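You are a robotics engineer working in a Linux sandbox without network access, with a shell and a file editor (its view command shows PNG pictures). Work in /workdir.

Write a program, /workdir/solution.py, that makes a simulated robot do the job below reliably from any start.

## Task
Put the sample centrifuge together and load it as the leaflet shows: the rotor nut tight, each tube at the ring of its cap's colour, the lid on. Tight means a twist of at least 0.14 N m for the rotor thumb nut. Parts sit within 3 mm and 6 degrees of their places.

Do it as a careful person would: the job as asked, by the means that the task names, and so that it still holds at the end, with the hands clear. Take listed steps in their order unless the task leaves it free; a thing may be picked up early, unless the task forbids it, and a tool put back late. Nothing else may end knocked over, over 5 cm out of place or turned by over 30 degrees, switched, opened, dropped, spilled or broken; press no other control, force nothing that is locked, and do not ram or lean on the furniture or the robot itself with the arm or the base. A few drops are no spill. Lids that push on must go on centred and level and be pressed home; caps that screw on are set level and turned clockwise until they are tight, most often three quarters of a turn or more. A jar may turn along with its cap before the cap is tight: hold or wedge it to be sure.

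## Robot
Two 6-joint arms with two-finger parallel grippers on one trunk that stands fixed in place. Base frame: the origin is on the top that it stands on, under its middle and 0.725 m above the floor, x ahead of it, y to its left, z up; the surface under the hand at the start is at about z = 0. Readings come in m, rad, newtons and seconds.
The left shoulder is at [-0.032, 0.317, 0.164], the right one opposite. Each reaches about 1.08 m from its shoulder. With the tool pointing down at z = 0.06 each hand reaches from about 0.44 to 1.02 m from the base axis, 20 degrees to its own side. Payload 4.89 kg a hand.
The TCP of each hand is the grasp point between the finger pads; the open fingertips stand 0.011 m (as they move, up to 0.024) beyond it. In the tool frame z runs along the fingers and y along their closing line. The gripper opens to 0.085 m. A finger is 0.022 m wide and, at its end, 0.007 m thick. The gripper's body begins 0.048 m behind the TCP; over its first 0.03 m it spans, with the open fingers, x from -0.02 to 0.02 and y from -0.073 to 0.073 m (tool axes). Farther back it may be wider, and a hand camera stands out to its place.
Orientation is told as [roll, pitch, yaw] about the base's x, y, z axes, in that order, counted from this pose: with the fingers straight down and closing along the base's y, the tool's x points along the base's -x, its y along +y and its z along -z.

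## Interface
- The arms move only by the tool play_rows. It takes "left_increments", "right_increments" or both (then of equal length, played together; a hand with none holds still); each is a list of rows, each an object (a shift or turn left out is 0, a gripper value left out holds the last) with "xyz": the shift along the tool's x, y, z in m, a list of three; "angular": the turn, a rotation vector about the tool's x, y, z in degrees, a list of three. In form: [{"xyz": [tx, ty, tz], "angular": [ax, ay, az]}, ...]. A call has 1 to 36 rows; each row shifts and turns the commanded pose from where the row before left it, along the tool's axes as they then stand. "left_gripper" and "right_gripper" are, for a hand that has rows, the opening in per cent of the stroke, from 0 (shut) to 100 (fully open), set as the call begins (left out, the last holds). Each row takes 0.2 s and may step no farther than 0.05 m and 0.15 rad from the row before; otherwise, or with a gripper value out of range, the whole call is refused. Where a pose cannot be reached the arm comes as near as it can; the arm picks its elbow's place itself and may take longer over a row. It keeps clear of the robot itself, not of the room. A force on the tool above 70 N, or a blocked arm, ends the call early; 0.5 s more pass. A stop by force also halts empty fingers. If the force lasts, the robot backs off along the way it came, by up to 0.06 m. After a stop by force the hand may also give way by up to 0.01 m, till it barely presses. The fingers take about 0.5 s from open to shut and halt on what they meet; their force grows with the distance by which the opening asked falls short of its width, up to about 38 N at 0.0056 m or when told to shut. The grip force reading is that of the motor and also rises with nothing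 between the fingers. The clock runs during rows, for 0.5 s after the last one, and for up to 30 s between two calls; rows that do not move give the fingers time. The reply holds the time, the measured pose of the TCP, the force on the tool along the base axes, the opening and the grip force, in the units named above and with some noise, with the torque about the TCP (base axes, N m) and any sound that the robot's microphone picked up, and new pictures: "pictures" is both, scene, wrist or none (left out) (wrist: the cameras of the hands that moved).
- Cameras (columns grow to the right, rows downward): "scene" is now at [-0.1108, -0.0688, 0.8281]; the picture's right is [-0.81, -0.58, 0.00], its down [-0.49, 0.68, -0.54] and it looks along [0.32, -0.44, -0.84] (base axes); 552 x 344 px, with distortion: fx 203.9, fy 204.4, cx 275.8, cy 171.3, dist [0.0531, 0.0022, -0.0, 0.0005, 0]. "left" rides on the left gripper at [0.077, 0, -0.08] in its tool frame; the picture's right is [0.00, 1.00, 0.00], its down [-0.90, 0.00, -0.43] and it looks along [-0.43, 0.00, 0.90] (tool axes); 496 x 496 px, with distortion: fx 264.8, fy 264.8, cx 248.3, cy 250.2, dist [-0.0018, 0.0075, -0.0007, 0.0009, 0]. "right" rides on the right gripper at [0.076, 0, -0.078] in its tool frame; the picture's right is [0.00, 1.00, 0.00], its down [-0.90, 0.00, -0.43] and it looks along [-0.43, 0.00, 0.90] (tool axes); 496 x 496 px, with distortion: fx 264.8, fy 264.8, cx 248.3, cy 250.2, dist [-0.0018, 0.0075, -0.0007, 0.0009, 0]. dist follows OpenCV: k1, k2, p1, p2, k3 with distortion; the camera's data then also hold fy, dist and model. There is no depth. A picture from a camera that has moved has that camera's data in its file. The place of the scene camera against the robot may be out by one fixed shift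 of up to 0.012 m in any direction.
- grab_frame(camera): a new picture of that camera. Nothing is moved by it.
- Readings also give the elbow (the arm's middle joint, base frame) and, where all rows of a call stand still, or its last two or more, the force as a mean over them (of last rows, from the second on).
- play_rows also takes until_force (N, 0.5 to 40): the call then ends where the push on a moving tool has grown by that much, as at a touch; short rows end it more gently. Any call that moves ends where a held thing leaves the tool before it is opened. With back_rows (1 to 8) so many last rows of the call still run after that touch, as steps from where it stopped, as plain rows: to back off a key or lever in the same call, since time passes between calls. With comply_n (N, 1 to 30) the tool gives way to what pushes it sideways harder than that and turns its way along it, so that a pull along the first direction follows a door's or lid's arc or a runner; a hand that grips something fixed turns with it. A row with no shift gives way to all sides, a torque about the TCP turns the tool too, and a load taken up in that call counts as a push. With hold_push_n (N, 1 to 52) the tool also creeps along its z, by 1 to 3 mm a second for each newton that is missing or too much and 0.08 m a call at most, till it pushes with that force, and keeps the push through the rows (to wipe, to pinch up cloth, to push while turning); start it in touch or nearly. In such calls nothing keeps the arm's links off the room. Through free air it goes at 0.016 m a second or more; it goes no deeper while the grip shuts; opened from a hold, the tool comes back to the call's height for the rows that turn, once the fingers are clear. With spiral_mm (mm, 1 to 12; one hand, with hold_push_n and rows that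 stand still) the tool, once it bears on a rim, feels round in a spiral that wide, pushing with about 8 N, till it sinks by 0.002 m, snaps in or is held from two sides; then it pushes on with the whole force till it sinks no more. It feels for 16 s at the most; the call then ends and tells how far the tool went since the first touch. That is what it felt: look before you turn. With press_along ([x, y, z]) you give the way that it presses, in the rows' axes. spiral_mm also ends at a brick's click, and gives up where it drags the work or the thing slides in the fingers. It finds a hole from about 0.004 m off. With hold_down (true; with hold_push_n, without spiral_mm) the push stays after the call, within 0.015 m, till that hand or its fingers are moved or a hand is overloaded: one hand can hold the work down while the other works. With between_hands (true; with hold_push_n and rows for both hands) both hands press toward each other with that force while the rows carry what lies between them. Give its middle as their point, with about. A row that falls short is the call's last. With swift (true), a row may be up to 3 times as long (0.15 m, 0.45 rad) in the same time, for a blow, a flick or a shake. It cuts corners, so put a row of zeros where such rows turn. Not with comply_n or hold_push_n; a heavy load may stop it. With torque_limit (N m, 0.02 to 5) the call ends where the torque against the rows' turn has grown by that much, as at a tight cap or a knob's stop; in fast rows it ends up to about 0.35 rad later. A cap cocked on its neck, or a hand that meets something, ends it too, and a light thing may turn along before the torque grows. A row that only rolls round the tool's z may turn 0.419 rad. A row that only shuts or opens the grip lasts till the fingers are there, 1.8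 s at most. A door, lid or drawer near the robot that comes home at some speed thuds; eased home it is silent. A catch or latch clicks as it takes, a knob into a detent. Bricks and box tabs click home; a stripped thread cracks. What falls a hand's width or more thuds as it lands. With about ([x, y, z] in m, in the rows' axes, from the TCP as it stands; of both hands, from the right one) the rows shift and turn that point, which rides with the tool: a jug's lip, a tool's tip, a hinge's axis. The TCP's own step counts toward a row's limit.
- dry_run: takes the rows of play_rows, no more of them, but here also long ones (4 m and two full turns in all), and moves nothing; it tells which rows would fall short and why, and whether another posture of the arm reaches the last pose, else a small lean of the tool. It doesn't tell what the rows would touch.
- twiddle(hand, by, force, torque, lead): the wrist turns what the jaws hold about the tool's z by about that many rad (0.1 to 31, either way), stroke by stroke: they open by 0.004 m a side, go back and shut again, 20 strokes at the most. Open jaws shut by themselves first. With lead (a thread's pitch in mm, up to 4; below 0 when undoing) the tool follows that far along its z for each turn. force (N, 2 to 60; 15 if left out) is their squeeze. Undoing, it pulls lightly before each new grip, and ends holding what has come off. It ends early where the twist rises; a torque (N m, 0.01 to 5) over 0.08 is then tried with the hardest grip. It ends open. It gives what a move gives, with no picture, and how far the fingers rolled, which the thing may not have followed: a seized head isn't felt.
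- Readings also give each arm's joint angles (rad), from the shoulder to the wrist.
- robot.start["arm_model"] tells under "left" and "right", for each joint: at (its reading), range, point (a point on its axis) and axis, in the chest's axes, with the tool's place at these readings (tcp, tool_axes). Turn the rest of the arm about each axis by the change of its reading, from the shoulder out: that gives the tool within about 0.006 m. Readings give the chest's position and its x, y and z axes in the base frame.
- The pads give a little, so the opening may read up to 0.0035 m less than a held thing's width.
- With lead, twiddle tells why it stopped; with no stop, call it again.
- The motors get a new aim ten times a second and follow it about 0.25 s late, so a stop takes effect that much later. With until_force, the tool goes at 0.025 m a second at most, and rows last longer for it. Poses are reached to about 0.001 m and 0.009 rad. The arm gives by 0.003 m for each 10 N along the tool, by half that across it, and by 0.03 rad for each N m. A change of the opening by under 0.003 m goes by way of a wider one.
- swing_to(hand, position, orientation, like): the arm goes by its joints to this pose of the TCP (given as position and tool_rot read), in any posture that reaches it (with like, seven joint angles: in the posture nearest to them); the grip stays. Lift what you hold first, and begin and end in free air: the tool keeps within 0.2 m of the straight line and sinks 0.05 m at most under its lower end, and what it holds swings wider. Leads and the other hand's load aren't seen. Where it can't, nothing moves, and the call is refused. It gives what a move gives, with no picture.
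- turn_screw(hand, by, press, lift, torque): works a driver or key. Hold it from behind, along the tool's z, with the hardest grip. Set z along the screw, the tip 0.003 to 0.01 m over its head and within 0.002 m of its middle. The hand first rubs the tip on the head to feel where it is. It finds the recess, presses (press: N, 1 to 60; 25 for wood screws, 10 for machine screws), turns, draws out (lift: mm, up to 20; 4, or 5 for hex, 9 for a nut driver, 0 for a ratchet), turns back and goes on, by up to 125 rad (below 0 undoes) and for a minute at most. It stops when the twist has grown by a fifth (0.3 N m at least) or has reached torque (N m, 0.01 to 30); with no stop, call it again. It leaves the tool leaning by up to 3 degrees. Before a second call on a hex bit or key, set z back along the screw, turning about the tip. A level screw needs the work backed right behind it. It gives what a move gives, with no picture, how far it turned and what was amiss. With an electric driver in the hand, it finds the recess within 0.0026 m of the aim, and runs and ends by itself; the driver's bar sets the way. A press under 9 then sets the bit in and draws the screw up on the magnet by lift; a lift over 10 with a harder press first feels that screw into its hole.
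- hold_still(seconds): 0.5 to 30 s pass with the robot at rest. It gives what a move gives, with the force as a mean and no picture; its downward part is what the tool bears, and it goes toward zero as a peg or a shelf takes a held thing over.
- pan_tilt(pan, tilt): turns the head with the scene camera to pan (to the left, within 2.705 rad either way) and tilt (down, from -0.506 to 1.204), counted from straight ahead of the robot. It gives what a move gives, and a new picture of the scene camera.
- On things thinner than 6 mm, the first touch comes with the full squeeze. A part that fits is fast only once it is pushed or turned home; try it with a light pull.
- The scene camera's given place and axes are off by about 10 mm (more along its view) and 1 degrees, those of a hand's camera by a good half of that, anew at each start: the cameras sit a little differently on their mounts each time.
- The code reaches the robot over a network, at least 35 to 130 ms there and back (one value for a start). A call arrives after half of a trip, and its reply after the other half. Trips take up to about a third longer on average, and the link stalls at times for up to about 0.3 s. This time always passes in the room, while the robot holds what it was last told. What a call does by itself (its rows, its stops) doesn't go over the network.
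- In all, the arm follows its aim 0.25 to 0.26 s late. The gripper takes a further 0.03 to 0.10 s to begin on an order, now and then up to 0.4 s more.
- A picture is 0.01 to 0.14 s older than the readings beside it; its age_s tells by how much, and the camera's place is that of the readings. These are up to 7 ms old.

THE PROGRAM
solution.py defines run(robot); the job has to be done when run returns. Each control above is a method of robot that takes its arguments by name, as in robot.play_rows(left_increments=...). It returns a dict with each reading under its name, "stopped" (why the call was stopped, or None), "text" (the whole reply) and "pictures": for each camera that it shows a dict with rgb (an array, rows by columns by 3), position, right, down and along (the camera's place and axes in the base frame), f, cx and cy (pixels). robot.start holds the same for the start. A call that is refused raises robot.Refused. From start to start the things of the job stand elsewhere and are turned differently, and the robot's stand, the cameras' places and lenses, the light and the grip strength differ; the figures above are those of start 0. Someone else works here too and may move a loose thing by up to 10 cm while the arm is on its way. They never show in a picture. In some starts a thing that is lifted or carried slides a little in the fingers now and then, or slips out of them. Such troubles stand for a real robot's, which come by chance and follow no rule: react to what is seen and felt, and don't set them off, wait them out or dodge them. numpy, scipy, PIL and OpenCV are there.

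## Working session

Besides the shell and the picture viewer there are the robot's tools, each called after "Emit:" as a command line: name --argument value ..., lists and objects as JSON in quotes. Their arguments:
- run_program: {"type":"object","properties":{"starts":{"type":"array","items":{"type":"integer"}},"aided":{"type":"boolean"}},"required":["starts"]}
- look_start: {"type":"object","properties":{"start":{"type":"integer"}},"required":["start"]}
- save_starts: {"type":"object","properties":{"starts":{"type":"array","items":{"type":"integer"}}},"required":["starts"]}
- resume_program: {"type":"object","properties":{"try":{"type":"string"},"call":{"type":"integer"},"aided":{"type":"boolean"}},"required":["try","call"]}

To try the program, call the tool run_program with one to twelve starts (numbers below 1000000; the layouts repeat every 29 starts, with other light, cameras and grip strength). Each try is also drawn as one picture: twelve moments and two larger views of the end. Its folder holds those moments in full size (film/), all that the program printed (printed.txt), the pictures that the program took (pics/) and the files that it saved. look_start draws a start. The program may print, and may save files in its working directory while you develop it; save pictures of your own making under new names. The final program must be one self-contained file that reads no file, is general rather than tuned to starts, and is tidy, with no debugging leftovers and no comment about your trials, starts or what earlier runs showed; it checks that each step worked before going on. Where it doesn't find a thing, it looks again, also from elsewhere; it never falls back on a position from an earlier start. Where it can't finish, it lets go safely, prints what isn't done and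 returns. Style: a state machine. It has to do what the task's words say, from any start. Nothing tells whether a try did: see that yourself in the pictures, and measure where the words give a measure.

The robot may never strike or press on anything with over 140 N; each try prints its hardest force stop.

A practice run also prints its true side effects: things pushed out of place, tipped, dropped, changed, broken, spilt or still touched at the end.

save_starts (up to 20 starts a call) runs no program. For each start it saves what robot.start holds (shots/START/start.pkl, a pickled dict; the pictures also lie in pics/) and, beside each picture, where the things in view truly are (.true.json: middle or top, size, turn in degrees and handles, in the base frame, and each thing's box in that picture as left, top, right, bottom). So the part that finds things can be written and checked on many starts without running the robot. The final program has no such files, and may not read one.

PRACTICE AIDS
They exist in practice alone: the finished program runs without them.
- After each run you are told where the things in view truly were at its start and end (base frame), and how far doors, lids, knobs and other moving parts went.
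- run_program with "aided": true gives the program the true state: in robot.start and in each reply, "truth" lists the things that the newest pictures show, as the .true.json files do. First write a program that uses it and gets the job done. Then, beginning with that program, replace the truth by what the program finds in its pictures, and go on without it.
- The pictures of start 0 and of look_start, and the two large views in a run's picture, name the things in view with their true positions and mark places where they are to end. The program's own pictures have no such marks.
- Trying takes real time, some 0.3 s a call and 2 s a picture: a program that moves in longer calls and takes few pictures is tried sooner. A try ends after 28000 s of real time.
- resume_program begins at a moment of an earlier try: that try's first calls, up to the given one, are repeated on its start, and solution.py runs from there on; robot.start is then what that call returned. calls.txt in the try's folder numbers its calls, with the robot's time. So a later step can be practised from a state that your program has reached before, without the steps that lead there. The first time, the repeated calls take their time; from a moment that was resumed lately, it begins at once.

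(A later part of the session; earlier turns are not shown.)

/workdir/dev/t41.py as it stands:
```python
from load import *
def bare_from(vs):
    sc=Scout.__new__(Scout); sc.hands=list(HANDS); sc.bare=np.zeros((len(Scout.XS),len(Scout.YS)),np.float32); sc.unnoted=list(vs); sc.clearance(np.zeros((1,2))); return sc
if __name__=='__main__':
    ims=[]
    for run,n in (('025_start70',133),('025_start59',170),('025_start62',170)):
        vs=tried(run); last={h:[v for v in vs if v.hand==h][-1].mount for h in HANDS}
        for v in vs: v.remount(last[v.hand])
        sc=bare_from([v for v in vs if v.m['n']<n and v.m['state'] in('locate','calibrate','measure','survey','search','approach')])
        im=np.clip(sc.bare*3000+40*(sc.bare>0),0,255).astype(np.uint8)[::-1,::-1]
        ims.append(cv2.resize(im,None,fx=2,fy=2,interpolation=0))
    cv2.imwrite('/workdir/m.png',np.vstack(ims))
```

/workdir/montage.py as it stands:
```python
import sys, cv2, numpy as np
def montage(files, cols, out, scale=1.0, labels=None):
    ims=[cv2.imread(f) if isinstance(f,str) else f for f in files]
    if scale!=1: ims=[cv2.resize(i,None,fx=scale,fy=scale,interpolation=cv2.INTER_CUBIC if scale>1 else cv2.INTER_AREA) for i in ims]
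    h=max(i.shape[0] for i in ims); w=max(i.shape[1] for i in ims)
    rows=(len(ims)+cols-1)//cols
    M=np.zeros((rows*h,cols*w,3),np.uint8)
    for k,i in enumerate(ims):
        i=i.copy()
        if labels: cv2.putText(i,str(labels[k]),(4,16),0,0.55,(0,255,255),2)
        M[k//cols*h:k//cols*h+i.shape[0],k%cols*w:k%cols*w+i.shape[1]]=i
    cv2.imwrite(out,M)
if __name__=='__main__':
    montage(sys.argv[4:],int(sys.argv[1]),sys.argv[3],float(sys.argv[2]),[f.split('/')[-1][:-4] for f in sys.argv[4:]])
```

```bash
cd /workdir; cat src/f_scout.py; cat mk.sh; cat dev/log.py
```

```text
# ---------------------------------------------------------------- searching the bench

LENS_AXIS = np.array([-0.43, 0.0, 0.9026])
LENS_DOWN = np.array([-0.9026, 0.0, -0.43])


def aimed_at(target, distance, yaw, pitch, aside=0.0):
    """The tool pose whose camera has the target in the middle of its picture, or aside of it and a little higher."""
    pose = Pose(np.asarray(target, float), yaw, pitch)
    ray = LENS_AXIS + (0, aside, 0) - 0.6 * abs(aside) * LENS_DOWN
    return pose.shifted(-pose.axes @ (LENS + distance * ray / np.linalg.norm(ray)))


def eye_of(pose):
    return pose.p + pose.axes @ LENS


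class Scout:
    """Looks for parts, each time from the camera pose that shows most of what is still unknown."""
    XS, YS = np.arange(-0.06, 0.66, 0.003), np.arange(-1.2, 0.75, 0.003)

    def __init__(self, rig):
        self.rig, self.room = rig, rig.room
        self.hands = list(HANDS)        # those whose cameras can be trusted
        self.views = []
        start = rig.robot.start
        self.first_views = [rig.view_of(hand, start) for hand in HANDS]
        self.overview = View(start["pictures"]["scene"], camera_of(start["pictures"]["scene"]))
        self.bare = np.zeros((len(self.XS), len(self.YS)), np.float32)
        self.unnoted = []
        self.cells = grid(np.arange(0.0, 0.61, 0.02), np.arange(-1.2, 0.73, 0.02), 0.02).reshape(-1, 3)
        self.posts = []                 # viewpoints: hand, pose and how well each cell shows
        self.taken = Counter()          # how often each has served
        for hand, x, y, yaw in itertools.product(HANDS, (0.12, 0.22, 0.32, 0.42), np.arange(-1.0, 0.65, 0.1),
                                                 np.radians(np.arange(-180, 180, 45))):
            pose = Pose(np.array([x, y, 0.29]), yaw, 0.25)
            if rig.arms[hand].body(pose):
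                self.posts.append((hand, pose, self.sight(pose, self.cells)))

    @staticmethod
    def sight(pose, points):
        """How well each point shows from this pose, from 0 to 1, if nothing is in between."""
        local = (points - pose.p) @ pose.axes - LENS
        depth = np.maximum(local @ LENS_AXIS, 1e-3)
        across, down = np.abs(local[:, 1]) / depth, local @ LENS_DOWN / depth
        framed = (across < 0.82) & (down > -0.82) & ((down < 0.08) | (down < 0.5) & (across < 0.24))
        return (framed * np.clip((0.58 - np.linalg.norm(local, axis=1)) / 0.2, 0, 0.8)).astype(np.float32)

    def map_walls(self):
        """Put the walls where the pictures so far show them. The head's picture is good to a few centimetres only."""
        room, views = self.room, [view for view in self.first_views + self.views if view.hand in self.hands]
        rightward = grid(np.arange(-0.04, 0.58, 0.008), np.arange(-0.3, -1.5, -0.004), 0.0)
        rough = wall_foot([self.overview], rightward, 1)
        room.wall = wall_foot(views, rightward, 1) or (rough + 0.04 if rough else room.wall)
        forward = grid(np.arange(0.4, 1.2, 0.004), room.wall + np.arange(0.06, 1.46, 0.008), 0.0).swapaxes(0, 1)
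        room.back = wall_foot([self.overview, *views], forward, 0) or room.back

    def interest(self, xy, radius):
        """Weights of the bench's cells: 1 round this point, and less farther off."""
        distance = np.linalg.norm(self.cells[:, :2] - xy, axis=1)
        return np.where(distance < radius, 1.0, 0.2 * (radius / np.maximum(distance, radius)) ** 2)

    def next_view(self, unseen, doubts, views):
        """Take the most telling picture and lower the weights in unseen by what it showed.

        A doubtful thing counts where the pose shows it from another side than the views did.
        A viewpoint that has served before counts for less.
        """
        rig, room = self.rig, self.room
        unseen[self.cells[:, 1] < room.wall + 0.02] = 0
        tops = np.array([thing.place.at(thing.kind.height * UP) for thing in doubts]).reshape(-1, 3)
        eyes = [np.array([view.eye for view in views if view.shows(top[None])]).reshape(-1, 3) for top in tops]
        tall = [(*thing.xy, 0.05, 0.09) for thing in (room.base, *room.things) if thing and thing.kind.radius > 0.08]

        def gain(post, screens=None):
            _, pose, sight = self.posts[post]
            eye, shown = eye_of(pose), self.sight(pose, tops)
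            if screens is not None:
                sight = sight * ~hidden(eye, self.cells, np.vstack([screens, *tall]))
                shown = shown * ~hidden(eye, tops, screens)
            fresh = [not (np.linalg.norm(earlier - eye, axis=1) < 0.13).any() for earlier in eyes]
            return float(sight @ unseen + 40 * shown @ fresh) * 0.7 ** self.taken[post], sight

        choices = []
        for post in sorted(range(len(self.posts)), key=lambda post: -gain(post)[0]):
            hand, pose, _ = self.posts[post]
            if len(choices) < 40 and hand in self.hands and rig.gap(hand, pose) > 0.025:
                choices.append((*gain(post, rig.screens(hand, pose)), post))
        for _, sight, post in sorted(choices, key=lambda choice: -choice[0])[:8]:
            hand, pose, _ = self.posts[post]
            self.taken[post] += 1
            try:
                view = rig.look_from(hand, pose, STROKE)
            except NoWay:
                continue
            unseen *= 1 - sight
            return self.note(view)
        raise Trouble("no viewpoint can be reached")

    def search(self, wanted, unseen, limit, views=(), accept=lambda thing: True, finders=(find,)):
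        """Take up to limit pictures, till the wanted number of each kind is sure. Returns the best finds."""
        def sighting(view, kind):
            return view, [thing for finder in finders for thing in finder(view, kind)]

        views = [view for view in views if view.hand in self.hands]
        sightings = {kind: [sighting(view, kind) for view in views] for kind in wanted}
        for taken in itertools.count():
            found = [thing for kind, count in wanted.items()
                     for thing in list(filter(accept, fuse(sightings[kind], kind)))[:count]]
            doubts = [thing for thing in found if not thing.sure]
            if taken == limit or len(found) - len(doubts) == sum(wanted.values()):
                return found
            views.append(self.next_view(unseen, doubts, views))
            for kind in wanted:
                sightings[kind].append(sighting(views[-1], kind))

    def poses_round(self, hand, target, framings, pitches):
        """For each framing (least distance, aside) a pose that shows the target, from sides as unlike as may be."""
        rig, arm, chosen = self.rig, self.rig.arms[hand], []
        rim = target + circle(0.07, 0.0, 6)
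        posts = np.vstack([Room.POLE, *(each.column for each in rig.arms.values())])

        def novelty(yaw, pitch):
            return min((math.hypot(wrap(yaw - other.yaw), 2 * (pitch - other.pitch)) for other in chosen), default=1)

        for least, aside in framings:
            choices = []
            for yaw, pitch in itertools.product(np.radians(np.arange(-180, 180, 20)), pitches):
                for farther in (0.0, 0.03, 0.06, 0.1, 0.14):
                    pose = aimed_at(target, least + farther, yaw, pitch, aside)
                    if rig.gap(hand, pose) > 0.022 and not hidden(
                            eye_of(pose), rim, np.vstack([arm.body(pose).shoulder, posts])).any():
                        choices.append((novelty(yaw, pitch) * (1 - 4 * farther), pose))
                        break
            chosen += [max(choices, key=lambda choice: choice[0])[1]] if choices else []
        return sorted(chosen, key=lambda pose: arm.body(pose).roll)

    def views_round(self, hand, target, framings, pitches):
        views = []
        for pose in self.poses_round(hand, target, framings, pitches):
            try:
                views.append(self.note(self.rig.look_from(hand, pose, STROKE)))
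            except NoWay:
                continue
        return views

    def calibrate(self, hand, rotor):
        """Find how the hand's camera sits on its mount, from pictures of the rotor. Returns whether it worked."""
        framings = ((0.2, 0.0), (0.2, 0.0), (0.24, 0.45), (0.24, -0.45), (0.4, 0.4), (0.4, -0.4))
        views = self.views_round(hand, rotor.at(0.008 * UP), framings, (0.55, 0.2, -0.2))
        mount = mount_from(views, rotor)
        if mount is None:
            return False
        self.rig.mounts[hand] = mount
        for view in self.first_views + self.views:
            if view.hand == hand:
                view.remount(mount)
        return True

    def views_over(self, hand, target, afresh):
        """Pictures of something on the centrifuge: from where the hand is, or afresh from other sides."""
        views = self.views_round(hand, target, [(0.17, 0.0)] * 2, (0.3, 0.0)) if afresh else []
        return views or [self.rig.look(hand, STROKE)]

    def close_views(self, target, distance, pitches):
        """Pictures of a point from two sides, by the hand that is best placed for it."""
        for hand in sorted(self.hands, key=lambda hand: abs(apart(self.rig.arms[hand].foot, target) - 0.55)):
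            views = self.views_round(hand, target, [(distance, 0.0)] * 2, pitches)
            if views:
                return views
        raise NoWay("no viewpoint can be reached")

    def spindle(self):
        """The centrifuge's place, its x along the tang, from pictures taken straight over it."""
        guess = self.room.base.place
        views = self.close_views(guess.at(0.11 * UP), 0.19, (0.445,))
        middle = fit(views, BASE, guess, (0.003, 0.003, 0.001, 0, 0, 0), reaches=(7, 4, 2.5)).place.origin
        fits = [fit(views, BASE, Place.upright(middle, middle[2], yaw), (0.001, 0.001, 0.001, 0, 0, 0.1))
                for yaw in np.radians(np.arange(0, 180, 6))]
        best = max(fits, key=lambda each: each.match)
        if best.match < 0.5:
            raise Trouble("the spindle is not where it seemed to be")
        return best.place

    def confirm(self, thing):
        """The place of a doubtful thing, if close pictures from two sides agree on it."""
        views = self.close_views(thing.place.at(thing.kind.hold * UP), 0.18, (0.445, 0.2, 0.0))
        fits = sorted((remeasured(view, thing) for view in views), key=lambda each: -each.match)
        agreed = apart(fits[0].place.origin, fits[-1].place.origin) < 0.003
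        return fits[0].place if agreed and fits[0].match > 0.55 and fits[-1].match > 0.42 else None

    def spot(self, view, thing):
        """Where a close picture shows this thing: at its mapped place, or else at one near it that is not mapped."""
        finds = [each for each in (find_lying if thing.lying else find)(view, thing.kind, thing.xy, 0.13)
                 if each.colour == thing.colour and self.room.vacant(each.xy, thing)]
        near = [each for each in finds if apart(each.xy, thing.xy) < 0.012]
        seen = max((remeasured(view, each) for each in (thing, *near[:1])), key=lambda each: each.match)
        if seen.match > (0.42 if near else 0.5):
            return seen.place
        moved = (remeasured(view, each) for each in finds if each.score > 0.45)
        return next((seen.place for seen in moved if seen.match > 0.55), None)

    def odds(self, view, cells):
        """How likely a fallen part shows at these cells: most where the bench was bare, never behind the centrifuge."""
        behind = hidden(view.eye, cells.reshape(-1, 3), np.array([[*self.room.base.xy, 0.06, 0.1]]))
        bare = cv2.blur(np.float32(self.clearance(cells) > 0), (15, 15))
        return np.clip(2 * bare, 0.5, 1) * ~behind.reshape(bare.shape)

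    def note(self, view):
        self.views.append(view)
        self.unnoted.append(view)
        return view

    def clearance(self, points):
        """How far round each point the bench is bare, in the picture that shows most of it so.

        The bench is what is plain and grey, and all of a piece over a wide area.
        """
        while self.unnoted:
            view, cells = self.unnoted.pop(), grid(self.XS, self.YS, 0.0)
            if view.hand in self.hands:
                rgb, seen = view.colours(cells)
                plain = seen & (view.roughness(cells) < 0.09) & (chroma(rgb)[1] < 0.3) & (rgb.mean(-1) > 0.25)
                plain &= np.linalg.norm(cells - view.eye, axis=2) < 0.6
                free = 0.003 * distance_transform_edt(np.pad(plain, 1))[1:-1, 1:-1]
                pieces, _ = label(free > 0.005)
                bench = (np.bincount(pieces.ravel()) > 0.012 / 0.003 ** 2)[pieces] & (pieces > 0)
                self.bare = np.maximum(self.bare, free * maximum_filter(bench, 3))
        rows, columns = (np.searchsorted(axis[:-1], points[..., i]) for i, axis in enumerate((self.XS, self.YS)))
        return self.bare[rows, columns]
#!/bin/bash
cd /workdir; cat $(LC_ALL=C ls src/*.py) "$@" > solution.py


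import pickle, time, traceback
np.set_printoptions(precision=4, suppress=True, linewidth=200)
class Tap:
    def __init__(s, robot, out):
        s._r, s._out, s.n, s.start, s.Refused, s.t = robot, out, 0, robot.start, robot.Refused, 0
    def __getattr__(s, name):
        def call(**kw):
            rep = getattr(s._r, name)(**kw); s.n += 1; s.t = rep.get('time', s.t); s.last = rep
            if name == 'dry_run':
                s.n -= 0
                if 'short' in rep['text']: s._out.write(f"    #{s.n} dry {rep['text'][:250]}\n")
                return rep
            h = kw.get('hand') or ('left' if 'left_increments' in kw else 'right')
            odd = [l for l in rep['text'].split('\n') if not l.startswith(('left_', 'right_', 'chest', 'head', 'time', 'truth', 'left joints', 'right joints', 'stops so far')) and 'picture' not in l[:40] and l.strip()]
            if any(w in ' '.join(odd) for w in ('leant', 'struck', 'thud', 'heard', 'sound', 'left the', 'blocked', 'above 70')): print(f'#{s.n}', ' | '.join(odd)[:140])
            opts = {k: v for k, v in kw.items() if not k.endswith('increments') and k not in ('pictures', 'press_along')}
            s._out.write(f"    #{s.n} {h[0]} {len(kw.get(h + '_increments', []))} {opts or ''} p{np.array(rep[h + '_position'])} r{np.round(rep[h + '_tool_rot'], 3)} w{rep[h + '_width']} F{rep[h + '_force']} e{np.round(1000 * (rep[h + '_position'] - s.rig.aim[h][0]), 1)} {' | '.join(odd)[:330]}\n")
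            return rep
        return call
def snapshot(job, name):
    room, rig = job.room, job.rig
    T = lambda t: t and (t.kind.name, tuple(t.place), t.score, t.colour)
    return dict(state=name, room=dict(wall=room.wall, back=room.back, clutter=room.clutter, nooks=list(room.nooks), holes=list(room.holes)), base=T(room.base), things=[T(t) for t in room.things],
                mounts=dict(rig.mounts), lenses={h: tuple(x) for h, x in rig.lenses.items()}, hands=list(job.scout.hands), steps=[(s.kind.name, s.ring) for s in job.steps],
                rotor=job.rotor and tuple(job.rotor), colours=job.ring_colours, hand=job.hand, held=job.held and tuple(job.held), losses={k.name: list(x) for k, x in job.losses.items()}, tight=job.tight,
                plan=job.plan and (job.plan.hand, T(job.plan.thing), tuple(job.plan.pose), job.plan.direct), goal=job.goal and tuple(job.goal))
def restored(robot, S):
    K = {k.name: k for k in KINDS}; T = lambda t: t and Thing(K[t[0]], Place(*t[1]), t[2], t[3])
    robot.start['arm_model'] = S['arm_model']; robot.start['pictures'] = {h: dict(position=[0, 0, 0], right=[1, 0, 0], down=[0, 1, 0], along=[0, 0, 1], rgb=np.zeros((496, 496, 3), np.uint8), f=260, cx=248, cy=248) for h in (*HANDS, 'scene')}
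    job = Job(robot); room, rig = job.room, job.rig
    vars(room).update(S['room']); room.base = T(S['base']); room.things = [T(t) for t in S['things']]
    rig.mounts = S['mounts']; rig.lenses = {h: Place(*x) for h, x in S['lenses'].items()}; rig.stops = None; job.scout.hands = S['hands']
    job.steps = [Step(K[n], r) for n, r in S['steps']]; job.rotor = S['rotor'] and Place(*S['rotor']); job.ring_colours = S['colours']; job.hand = S['hand']; job.losses.update({K[n]: x for n, x in S.get('losses', {}).items()}); job.tight = S['tight']
    job.scout.bare = S['bare'].astype(np.float32) * 0.001; job.goal = S['goal'] and Pose(*S['goal'])
    if S['plan']:
        t = T(S['plan'][1]); t = next((x for x in room.things if apart(x.xy, t.xy) < 1e-6), t); job.plan = Plan(0, S['plan'][0], t, Pose(*S['plan'][2]), S['plan'][3])
    if S['held']: job.take_up(Place(*S['held']))
    job.begin = lambda: State[S['state'].upper()]
    return job
SNAP = None
def hook(job, say): pass
def run(robot):
    snaps = {}
    out = open('log.txt', 'w'); tap = Tap(robot, out); job = restored(tap, SNAP) if SNAP else Job(tap); tap.rig = job.rig; views = []; now = {}
    def say(*a): out.write(' '.join(str(x) for x in a) + '\n'); out.flush()
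    orig = job.rig.view_of
    def view_of(hand, reply):
        v = orig(hand, reply)
        views.append(dict(n=tap.n, hand=hand, tool=tuple(v.tool), given=tuple(v.given), opening=v.opening, mount=v.mount, state=now.get('state'), step=now.get('step'),
                          held=None if job.held is None else tuple(job.held), rotor=None if job.rotor is None else tuple(job.rotor), truth=reply.get('truth'),
                          thing=job.plan and tuple(job.plan.thing.place), picture={k: x for k, x in v.picture.items() if k != 'rgb'}, screens=v.screens))
        return v
    job.rig.view_of = view_of
    hook(job, say)
    def wrapped(name):
        f = getattr(job, name)
        def g():
            now['state'], now['step'] = name, str(job.steps[0]) if job.steps else ''
            snaps[tap.n] = snapshot(job, name)
            say(f'{name.upper()} [{now["step"]}] #{tap.n} t={tap.t:.0f} cpu={time.process_time():.0f}')
            try: r = f()
            except Exception as e:
                say('  TROUBLE', e)
                if not isinstance(e, Trouble): print('CRASH', traceback.format_exc()[-700:])
                raise
            if name in ('search', 'inspect'): say('  cands', [(*np.round(t.xy, 4).tolist(), t.lying and round(bearing(t.place.axes[:, 2]), 2), round(t.score, 2)) for t in job.candidates()])
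            if name in ('locate', 'measure', 'survey'):
                say('  wall', job.room.wall, 'base', job.room.base.place.origin, job.room.base.place.yaw, [(t.kind.name, t.colour, *np.round(t.xy, 3).tolist(), round(t.score, 2)) for t in job.room.things])
            if name in ('locate', 'measure', 'survey'): say('  walls off %.3f %.3f' % (job.room.wall - job.room.base.xy[1] + 0.56, job.room.back - job.room.base.xy[0] - 0.418))
            if name == 'calibrate': say('  mounts', job.rig.mounts)
            if name == 'choose' and r is State.APPROACH: p = job.plan; say('  plan', round(p.cost, 2), p.hand, p.thing.xy, p.thing.colour, round(p.pose.yaw, 2), p.pose.pitch, p.direct)
            return r
        return g
    for st in State:
        if st is not State.END: setattr(job, st.name.lower(), wrapped(st.name.lower()))
    G = globals(); fit0, in_hand0, is_home0 = G['fit'], G['in_hand'], G['is_home']
    last = {}
    def fit1(vs, kind, place, *a, **k):
        r = last['r'] = fit0(vs, kind, place, *a, **k); return r
    def is_home1(vs, kind, seat, colour):
        ok = is_home0(vs, kind, seat, colour); r = last['r']
        say('  home', ok, kind.name, 'd', np.round(1000 * (r.place.origin - seat.origin), 1), 'z %.3f match %.2f shown %.2f' % (seat.origin[2], r.match, r.shown)); return ok
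    G['is_home'] = is_home1
    spot0 = job.scout.spot
    def spot1(view, thing):
        p = spot0(view, thing)
        say('  spot', None if p is None else (np.round(p.origin, 4).tolist(), np.round(1000 * (p.origin - thing.place.origin), 1).tolist(), round(fit0([view], thing.kind, p, np.zeros(6), reaches=(1.5,)).match, 2)))
        if p is not None and apart(p.origin, thing.place.origin) > 0.008: print(f'#{tap.n} moved', thing.kind.name, np.round(1000 * (p.origin - thing.place.origin)))
        return p
    job.scout.spot = spot1
    def in_hand1(view, kind, held):
        now['quiet'] = True; r = in_hand0(view, kind, held); now['quiet'] = False
        d = np.round(1000 * (r.place.at(kind.hold * UP) - held.at(kind.hold * UP)), 1); turn = np.round(Rotation.from_matrix(r.place.axes @ held.axes.T).as_rotvec(), 3)
        say('  in_hand', kind.name, 'd', d, 'turn', turn, 'match %.2f' % r.match)
        if np.abs(d).max() > 2.5 or np.abs(turn).max() > 0.05: print(f'#{tap.n} slid', kind.name, d, turn[1], '%.2f' % r.match)
        return r
    G['fit'], G['in_hand'] = fit1, in_hand1
    try: job.run()
    except Exception: print(traceback.format_exc()[-900:])
    finally:
        G['fit'], G['in_hand'], G['is_home'] = fit0, in_hand0, is_home0
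        say('END', tap.n, tap.t); print('calls', tap.n, 'time', tap.t, 'pics', len(views), 'cpu', round(time.process_time()), 'MB', __import__('resource').getrusage(0).ru_maxrss // 1024)
        pickle.dump(views, open('views.pkl', 'wb')); job.scout.clearance(np.zeros((1, 2))); pickle.dump((snaps, np.minimum(job.scout.bare * 1000, 255).astype(np.uint8), robot.start['arm_model']), open('snaps.pkl', 'wb')); out.close()
```

Emit:
run_program --starts '[243,244]'

```text
start 243: the program ran to its end; ended at 1008 s after 353 calls; force stops 0; side effects: none; picture: runs/055_start243/film.png
truly, at the start (base frame, m): rotor middle [0.304, -0.129, 0.013], turned 178.0 degrees; clamp washer middle [0.147, -0.059, 0.005], turned -64.0 degrees; steel bucket middle [0.472, -0.403, 0.032], turned 140.0 degrees; red capped tube middle [0.334, -0.597, 0.056], turned -91.0 degrees; blue capped tube middle [0.336, -0.474, 0.056], turned -91.0 degrees; steel bucket middle [0.189, -0.306, 0.032], turned 80.0 degrees; yellow capped tube middle [0.335, -0.515, 0.056], turned -91.0 degrees; steel bucket middle [0.304, -0.757, 0.032], turned 148.0 degrees; red capped tube middle [0.332, -0.679, 0.056], turned -91.0 degrees; blue capped tube middle [0.335, -0.556, 0.056], turned -91.0 degrees; steel bucket middle [0.091, -0.653, 0.032], turned -170.0 degrees; yellow capped tube middle [0.333, -0.638, 0.056], turned -91.0 degrees; dome lid middle [0.513, -0.113, 0.05], turned -163.0 degrees; rotor thumb nut middle [0.224, 0.021, 0.008], turned 4.0 degrees; centrifuge leaflet middle [0.611, -0.464, 0.133], turned -91.0 degrees; tube holder middle [0.334, -0.576, 0.021], turned -91.0 degrees
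truly, at the end (base frame, m): rotor middle [0.33, -0.34, 0.116], turned 86.0 degrees; clamp washer middle [0.33, -0.34, 0.134], turned 117.0 degrees; steel bucket middle [0.31, -0.299, 0.09], turned 59.0 degrees; red capped tube middle [0.376, -0.343, 0.112], turned -1.0 degrees; steel bucket middle [0.376, -0.343, 0.09], turned -3.0 degrees; blue capped tube middle [0.356, -0.302, 0.112], turned -98.0 degrees; steel bucket middle [0.305, -0.379, 0.09], turned 32.0 degrees; yellow capped tube middle [0.35, -0.381, 0.112], turned -76.0 degrees; steel bucket middle [0.356, -0.302, 0.09], turned 49.0 degrees; red capped tube middle [0.284, -0.337, 0.112], turned -166.0 degrees; steel bucket middle [0.351, -0.382, 0.09], turned -153.0 degrees; blue capped tube middle [0.306, -0.379, 0.112], turned -158.0 degrees; steel bucket middle [0.283, -0.337, 0.09], turned -176.0 degrees; yellow capped tube middle [0.31, -0.298, 0.112], turned 94.0 degrees; dome lid middle [0.329, -0.34, 0.145], turned 163.0 degrees; rotor thumb nut middle [0.33, -0.34, 0.146], turned -60.0 degrees
#119 heard: thud | stopped in row 11 (right hand): the held thing left the tool; the commanded pose is now the measured one
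carry: the right arm did not arrive: stopped in row 11 (right hand): the held thing left the tool; the commanded pose is now the measured one
approach: the right arm would fall short
#182 stopped in row 6 (right hand): the held thing left the tool; the commanded pose is now the measured one
grip: the bucket did not come up
Done: the centrifuge is loaded and shut.
calls 353 time 1008.3 pics 76 cpu 105 MB 350

start 244: the program ran to its end; ended at 1408 s after 476 calls; force stops 0; side effects: none; picture: runs/055_start244/film.png
truly, at the start (base frame, m): rotor middle [0.288, 0.159, 0.013], turned -69.0 degrees; clamp washer middle [0.244, 0.354, 0.005], turned -50.0 degrees; steel bucket middle [0.484, 0.077, 0.032], turned -130.0 degrees; red capped tube middle [0.368, -0.329, 0.056], turned -89.0 degrees; steel bucket middle [0.457, -0.262, 0.032], turned 63.0 degrees; blue capped tube middle [0.365, -0.206, 0.056], turned -89.0 degrees; steel bucket middle [0.463, -0.095, 0.032], turned -167.0 degrees; yellow capped tube middle [0.366, -0.247, 0.056], turned -89.0 degrees; steel bucket middle [0.334, -0.493, 0.032], turned 57.0 degrees; red capped tube middle [0.37, -0.411, 0.056], turned -89.0 degrees; steel bucket middle [0.487, -0.189, 0.032], turned 57.0 degrees; blue capped tube middle [0.367, -0.288, 0.056], turned -89.0 degrees; steel bucket middle [0.503, -0.414, 0.032], turned 159.0 degrees; yellow capped tube middle [0.369, -0.37, 0.056], turned -89.0 degrees; dome lid middle [0.508, 0.215, 0.05], turned -88.0 degrees; rotor thumb nut middle [0.068, 0.258, 0.008], turned 140.0 degrees
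truly, at the end (base frame, m): rotor middle [0.33, -0.04, 0.116], turned -86.0 degrees; clamp washer middle [0.33, -0.04, 0.134], turned -27.0 degrees; steel bucket middle [0.283, -0.043, 0.09], turned 4.0 degrees; red capped tube middle [0.368, -0.329, 0.056], turned -89.0 degrees; steel bucket middle [0.351, 0.002, 0.09], turned -45.0 degrees; blue capped tube middle [0.365, -0.206, 0.056], turned -89.0 degrees; steel bucket middle [0.446, -0.077, 0.012], turned -178.0 degrees; yellow capped tube middle [0.366, -0.247, 0.056], turned -89.0 degrees; steel bucket middle [0.304, 0.0, 0.09], turned -130.0 degrees; red capped tube middle [0.37, -0.411, 0.056], turned -89.0 degrees; steel bucket middle [0.377, -0.036, 0.09], turned 39.0 degrees; blue capped tube middle [0.367, -0.288, 0.056], turned -89.0 degrees; steel bucket middle [0.356, -0.079, 0.09], turned 120.0 degrees; yellow capped tube middle [0.369, -0.37, 0.056], turned -89.0 degrees; dome lid middle [0.508, 0.215, 0.05], turned -88.0 degrees; rotor thumb nut middle [0.33, -0.04, 0.146], turned 125.0 degrees
#146 heard: thud | stopped in row 17 (right hand): the held thing left the tool; the commanded pose is now the measured one
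carry: the right arm did not arrive: stopped in row 17 (right hand): the held thing left the tool; the commanded pose is now the measured one
#240 slid bucket [-0.1  0.   3.2] -0.075 0.79
grip: the fingers met something on their way to the bucket
grip: the fingers met something on their way to the bucket
grip: the fingers met something on their way to the bucket
grip: the fingers met something on their way to the bucket
grip: the fingers met something on their way to the bucket
grip: the fingers met something on their way to the bucket
grip: the fingers met something on their way to the bucket
grip: the fingers met something on their way to the bucket
grip: the fingers met something on their way to the bucket
grip: the fingers met something on their way to the bucket
grip: the fingers met something on their way to the bucket
grip: the fingers met something on their way to the bucket
Not done: bucket 6, tube 1, tube 2, tube 3, tube 4, tube 5, tube 6, lid
calls 476 time 1407.5 pics 114 cpu 287 MB 430
```

```bash
cd /workdir; grep -v '^    #' runs/055_start244/log.txt | awk '/bucket 6/{f=1} f' | cut -c1-200 | head -120; cat dev/show.py; cat dev/load.py; cat dev/off.py
```

```text
CHOOSE [bucket 6] #274 t=807 cpu=106
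INSPECT [bucket 6] #274 t=807 cpu=106
  cands []
CHOOSE [bucket 6] #282 t=825 cpu=107
SEARCH [bucket 6] #282 t=825 cpu=107
  cands [(0.3768, -0.325, np.False_, 0.05)]
CHOOSE [bucket 6] #300 t=880 cpu=132
INSPECT [bucket 6] #300 t=880 cpu=132
  cands []
CHOOSE [bucket 6] #304 t=896 cpu=133
SEARCH [bucket 6] #304 t=896 cpu=133
  cands [(0.2708, -0.37, np.False_, 0.06)]
CHOOSE [bucket 6] #323 t=955 cpu=158
INSPECT [bucket 6] #323 t=955 cpu=158
  cands []
CHOOSE [bucket 6] #330 t=977 cpu=160
SEARCH [bucket 6] #330 t=977 cpu=160
  cands [(0.2525, 0.8904, np.False_, 0.45)]
CHOOSE [bucket 6] #356 t=1089 cpu=210
INSPECT [bucket 6] #356 t=1089 cpu=210
  cands []
CHOOSE [bucket 6] #361 t=1113 cpu=211
SEARCH [bucket 6] #361 t=1113 cpu=211
  cands [(0.4463, -0.0772, 1.76, 0.45)]
CHOOSE [bucket 6] #376 t=1175 cpu=235
INSPECT [bucket 6] #376 t=1175 cpu=235
  cands [(0.4461, -0.0774, 1.76, 1.0)]
CHOOSE [bucket 6] #380 t=1188 cpu=236
  plan 24.65 right [ 0.4461 -0.0774]  0.19 0.44 False
APPROACH [bucket 6] #380 t=1188 cpu=237
  spot ([0.4524, -0.108, 0.0108], [0.4, 0.4, 0.0], np.float64(0.79))
GRIP [bucket 6] #382 t=1191 cpu=239
  TROUBLE the fingers met something on their way to the bucket
RECOVER [bucket 6] #384 t=1197 cpu=239
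CHOOSE [bucket 6] #385 t=1199 cpu=239
  plan 29.82 left [ 0.4463 -0.0771]  0.2 0.44 False
APPROACH [bucket 6] #385 t=1199 cpu=239
  spot ([0.4522, -0.1083, 0.0108], [-0.2, -0.3, 0.0], np.float64(0.67))
GRIP [bucket 6] #389 t=1210 cpu=242
  TROUBLE the fingers met something on their way to the bucket
RECOVER [bucket 6] #391 t=1215 cpu=242
CHOOSE [bucket 6] #392 t=1218 cpu=242
  plan 49.62 right [ 0.4462 -0.0774]  0.19 0.52 False
APPROACH [bucket 6] #392 t=1218 cpu=242
  spot ([0.452, -0.1084, 0.0108], [-0.2, -0.1, 0.0], np.float64(0.78))
GRIP [bucket 6] #396 t=1225 cpu=245
  TROUBLE the fingers met something on their way to the bucket
RECOVER [bucket 6] #398 t=1232 cpu=245
CHOOSE [bucket 6] #399 t=1234 cpu=245
  plan 54.87 left [ 0.4461 -0.0775]  0.19 0.52 False
APPROACH [bucket 6] #399 t=1234 cpu=246
  spot ([0.4523, -0.1081, 0.0108], [0.3, 0.3, 0.0], np.float64(0.81))
GRIP [bucket 6] #403 t=1242 cpu=248
  TROUBLE the fingers met something on their way to the bucket
RECOVER [bucket 6] #405 t=1248 cpu=248
CHOOSE [bucket 6] #406 t=1250 cpu=248
  plan 66.24 right [ 0.4462 -0.0772]  0.19 0.44 False
APPROACH [bucket 6] #406 t=1250 cpu=249
  spot ([0.453, -0.108, 0.0108], [0.7, 0.1, 0.0], np.float64(0.66))
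GRIP [bucket 6] #410 t=1258 cpu=252
  TROUBLE the fingers met something on their way to the bucket
RECOVER [bucket 6] #412 t=1264 cpu=252
CHOOSE [bucket 6] #413 t=1266 cpu=252
  plan 67.75 left [ 0.4464 -0.0772]  0.21 0.35 False
APPROACH [bucket 6] #413 t=1266 cpu=252
  spot ([0.45, -0.1086, 0.0108], [-3.0, -0.6, 0.0], np.float64(0.61))
CHOOSE [bucket 6] #417 t=1274 cpu=254
  plan 73.24 left [ 0.4438 -0.0778]  0.2 0.44 False
APPROACH [bucket 6] #417 t=1274 cpu=255
  spot ([0.4528, -0.108, 0.0108], [2.8, 0.6, 0.0], np.float64(0.53))
GRIP [bucket 6] #419 t=1278 cpu=257
  TROUBLE the fingers met something on their way to the bucket
RECOVER [bucket 6] #421 t=1284 cpu=257
CHOOSE [bucket 6] #422 t=1286 cpu=257
  plan 75.36 right [ 0.4463 -0.0772]  0.21 0.35 False
APPROACH [bucket 6] #422 t=1286 cpu=258
  spot ([0.4522, -0.1083, 0.0108], [-0.6, -0.3, 0.0], np.float64(0.77))
CHOOSE [bucket 6] #426 t=1293 cpu=260
  plan 91.26 right [ 0.4462 -0.0774]  0.19 0.52 False
APPROACH [bucket 6] #426 t=1293 cpu=261
  spot ([0.4523, -0.1083, 0.0108], [0.1, -0.1, 0.0], np.float64(0.82))
GRIP [bucket 6] #428 t=1298 cpu=263
  TROUBLE the fingers met something on their way to the bucket
RECOVER [bucket 6] #430 t=1304 cpu=263
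CHOOSE [bucket 6] #431 t=1306 cpu=264
  plan 96.67 left [ 0.4463 -0.0775]  0.19 0.52 False
APPROACH [bucket 6] #431 t=1306 cpu=264
  spot ([0.4522, -0.1079, 0.0108], [-0.1, 0.4, 0.0], np.float64(0.81))
GRIP [bucket 6] #435 t=1314 cpu=266
  TROUBLE the fingers met something on their way to the bucket
RECOVER [bucket 6] #437 t=1320 cpu=266
CHOOSE [bucket 6] #438 t=1322 cpu=266
  plan 107.28 right [ 0.4463 -0.0771]  0.19 0.44 False
APPROACH [bucket 6] #438 t=1322 cpu=266
  spot ([0.4531, -0.108, 0.0108], [0.9, -0.0, 0.0], np.float64(0.74))
GRIP [bucket 6] #442 t=1330 cpu=270
  TROUBLE the fingers met something on their way to the bucket
RECOVER [bucket 6] #444 t=1336 cpu=270
CHOOSE [bucket 6] #445 t=1339 cpu=270
  plan 91.08 left [ 0.4465 -0.0772]  0.21 0.35 False
APPROACH [bucket 6] #445 t=1339 cpu=270
  spot ([0.4498, -0.1085, 0.0108], [-3.3, -0.5, 0.0], np.float64(0.54))
CHOOSE [bucket 6] #449 t=1346 cpu=272
  plan 115.23 left [ 0.4434 -0.0777]  0.2 0.44 False
APPROACH [bucket 6] #449 t=1346 cpu=273
  spot ([0.4523, -0.1081, 0.0108], [2.5, 0.4, 0.0], np.float64(0.67))
GRIP [bucket 6] #451 t=1350 cpu=275
  TROUBLE the fingers met something on their way to the bucket
RECOVER [bucket 6] #453 t=1356 cpu=275
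CHOOSE [bucket 6] #454 t=1358 cpu=275
  plan 132.94 right [ 0.4462 -0.0773]  0.19 0.52 False
APPROACH [bucket 6] #454 t=1358 cpu=275
  spot ([0.4523, -0.108, 0.0108], [0.0, 0.1, 0.0], np.float64(0.72))
GRIP [bucket 6] #458 t=1366 cpu=278
  TROUBLE the fingers met something on their way to the bucket
RECOVER [bucket 6] #460 t=1371 cpu=278
CHOOSE [bucket 6] #461 t=1374 cpu=278
  plan 138.1 left [ 0.4462 -0.0772]  0.19 0.52 False
APPROACH [bucket 6] #461 t=1374 cpu=278
  spot ([0.4525, -0.1083, 0.0108], [0.2, -0.2, 0.0], np.float64(0.71))
from load import *
run=sys.argv[1]; ns=[int(a) for a in sys.argv[3:]]; cols=int(sys.argv[2])
vs={v.m['n']:v for v in tried(run)}
ims=[]
for n in ns:
    im=bgr(vs[n]).copy(); cv2.putText(im,f"{n} {vs[n].m['state']} {vs[n].m['step']}",(5,20),0,0.6,(0,255,255),2); ims.append(im)
while len(ims)%cols: ims.append(np.zeros_like(ims[0]))
cv2.imwrite('/workdir/m.png',np.vstack([np.hstack(ims[i:i+cols]) for i in range(0,len(ims),cols)]))
import pickle,glob,sys,os
for f in sorted(glob.glob('/workdir/src/[a-z]*_*.py')): exec(compile(open(f).read(),f,'exec'))
sys.path.insert(0,'/workdir')
from montage import montage
np.set_printoptions(precision=4,suppress=True,linewidth=160)
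def surveys():
    for f in sorted(glob.glob('/workdir/runs/00[89]_start*/log.pkl'),key=lambda f:int(f.split('start')[1].split('/')[0])):
        log,T,wall=pickle.load(open(f,'rb'))
        yield int(f.split('start')[1].split('/')[0]),[(h,View(p,camera_of(p),tool=Place(*tool),opening=op)) for h,p,tool,op,tr in log],T,wall
def bgr(v): return np.clip((v.rgb if hasattr(v,'rgb') else v)[...,::-1]*128,0,255).astype(np.uint8)
def tried(run):
    d=glob.glob(f'/workdir/runs/{run}')[0]; out=[]; lens={}
    files=sorted((f for f in glob.glob(d+'/pics/*.png') if not os.path.basename(f).startswith('000') and 'scene' not in f),key=lambda f:int(os.path.basename(f).split('_')[0]))
    ms=[m for m in pickle.load(open(d+'/views.pkl','rb')) if m['n']]
    import json
    pos=[np.array(json.load(open(f[:-4]+'.json'))['position']) for f in files]; k=-1
    for m in ms:
        k=next(j for j in range(k+1,len(files)) if np.abs(pos[j]-m['picture']['position']).max()<3e-4); f=files[k]
        tool=Place(*m['tool'])
        if 'given' not in m: lens.setdefault(m['hand'],camera_of(m['picture']).within(tool))
        v=View(dict(m['picture'],rgb=cv2.imread(f)[...,::-1]),Place(*m['given']) if 'given' in m else lens[m['hand']].carried_by(tool),m['mount'],tool,m['opening'],m['hand'],m['screens']); v.m=m; v.file=f; out.append(v)
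    if lens:
        mf=d+'/mounts.pkl'
        if not os.path.exists(mf):
            ms={}
            for h in HANDS:
                c=[v for v in out if v.hand==h and v.m['state']=='calibrate'][-6:]
                t=[t for v in c for t in v.m['truth'] if t['name']=='rotor'][0]
                ms[h]=mount_from(c,Place.upright(t['centre'],0))
            pickle.dump(ms,open(mf,'wb'))
        ms=pickle.load(open(mf,'rb'))
        for v in out: v.remount(ms[v.hand])
    return out
def draw(v,kind,place,im=None,col=(0,255,0),scale=1):
    im=cv2.resize(bgr(v),None,fx=scale,fy=scale,interpolation=cv2.INTER_CUBIC) if im is None else im
    pts,_=outline(kind,(v.eye-place.origin)@place.axes)
    for u in v.project(place.at(pts)): cv2.circle(im,tuple(np.rint((u+.5)*scale-.5).astype(int).tolist()),0 if scale<2 else 1,col,-1)
    return im
# offline job from a snapshot
from load import *
import time
exec(open('/workdir/dev/log.py').read())
from t41 import bare_from
class Fake:
    Refused=KeyError
def offline(run,call,rebare=True):
    snaps,bare,am=pickle.load(open(f'/workdir/runs/{run}/snaps.pkl','rb'))
    S=dict(snaps[call],bare=bare,arm_model=am); r=Fake()
    r.start={'left_position':[0.3,0.6,0.5],'left_tool_rot':[0,0,0.6],'right_position':[0.35,-0.6,0.36],'right_tool_rot':[0,0,-0.6],'left_width':.085,'right_width':.085,'left_joint angles':[0]*7,'right_joint angles':[0]*7}
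    job=restored(r,S)
    if rebare:
        vs=tried(run)
        for v in vs: v.remount(S['mounts'][v.hand])
        job.scout.bare=bare_from([v for v in vs if v.m['n']<=call and v.m['state'] in('locate','calibrate','measure','survey','search','approach')]).bare
    return job
def show(p): return p and (round(p.cost,1),p.hand,p.thing.xy.round(3).tolist(),round(float(p.pose.yaw),2),p.pose.pitch,p.direct)
```

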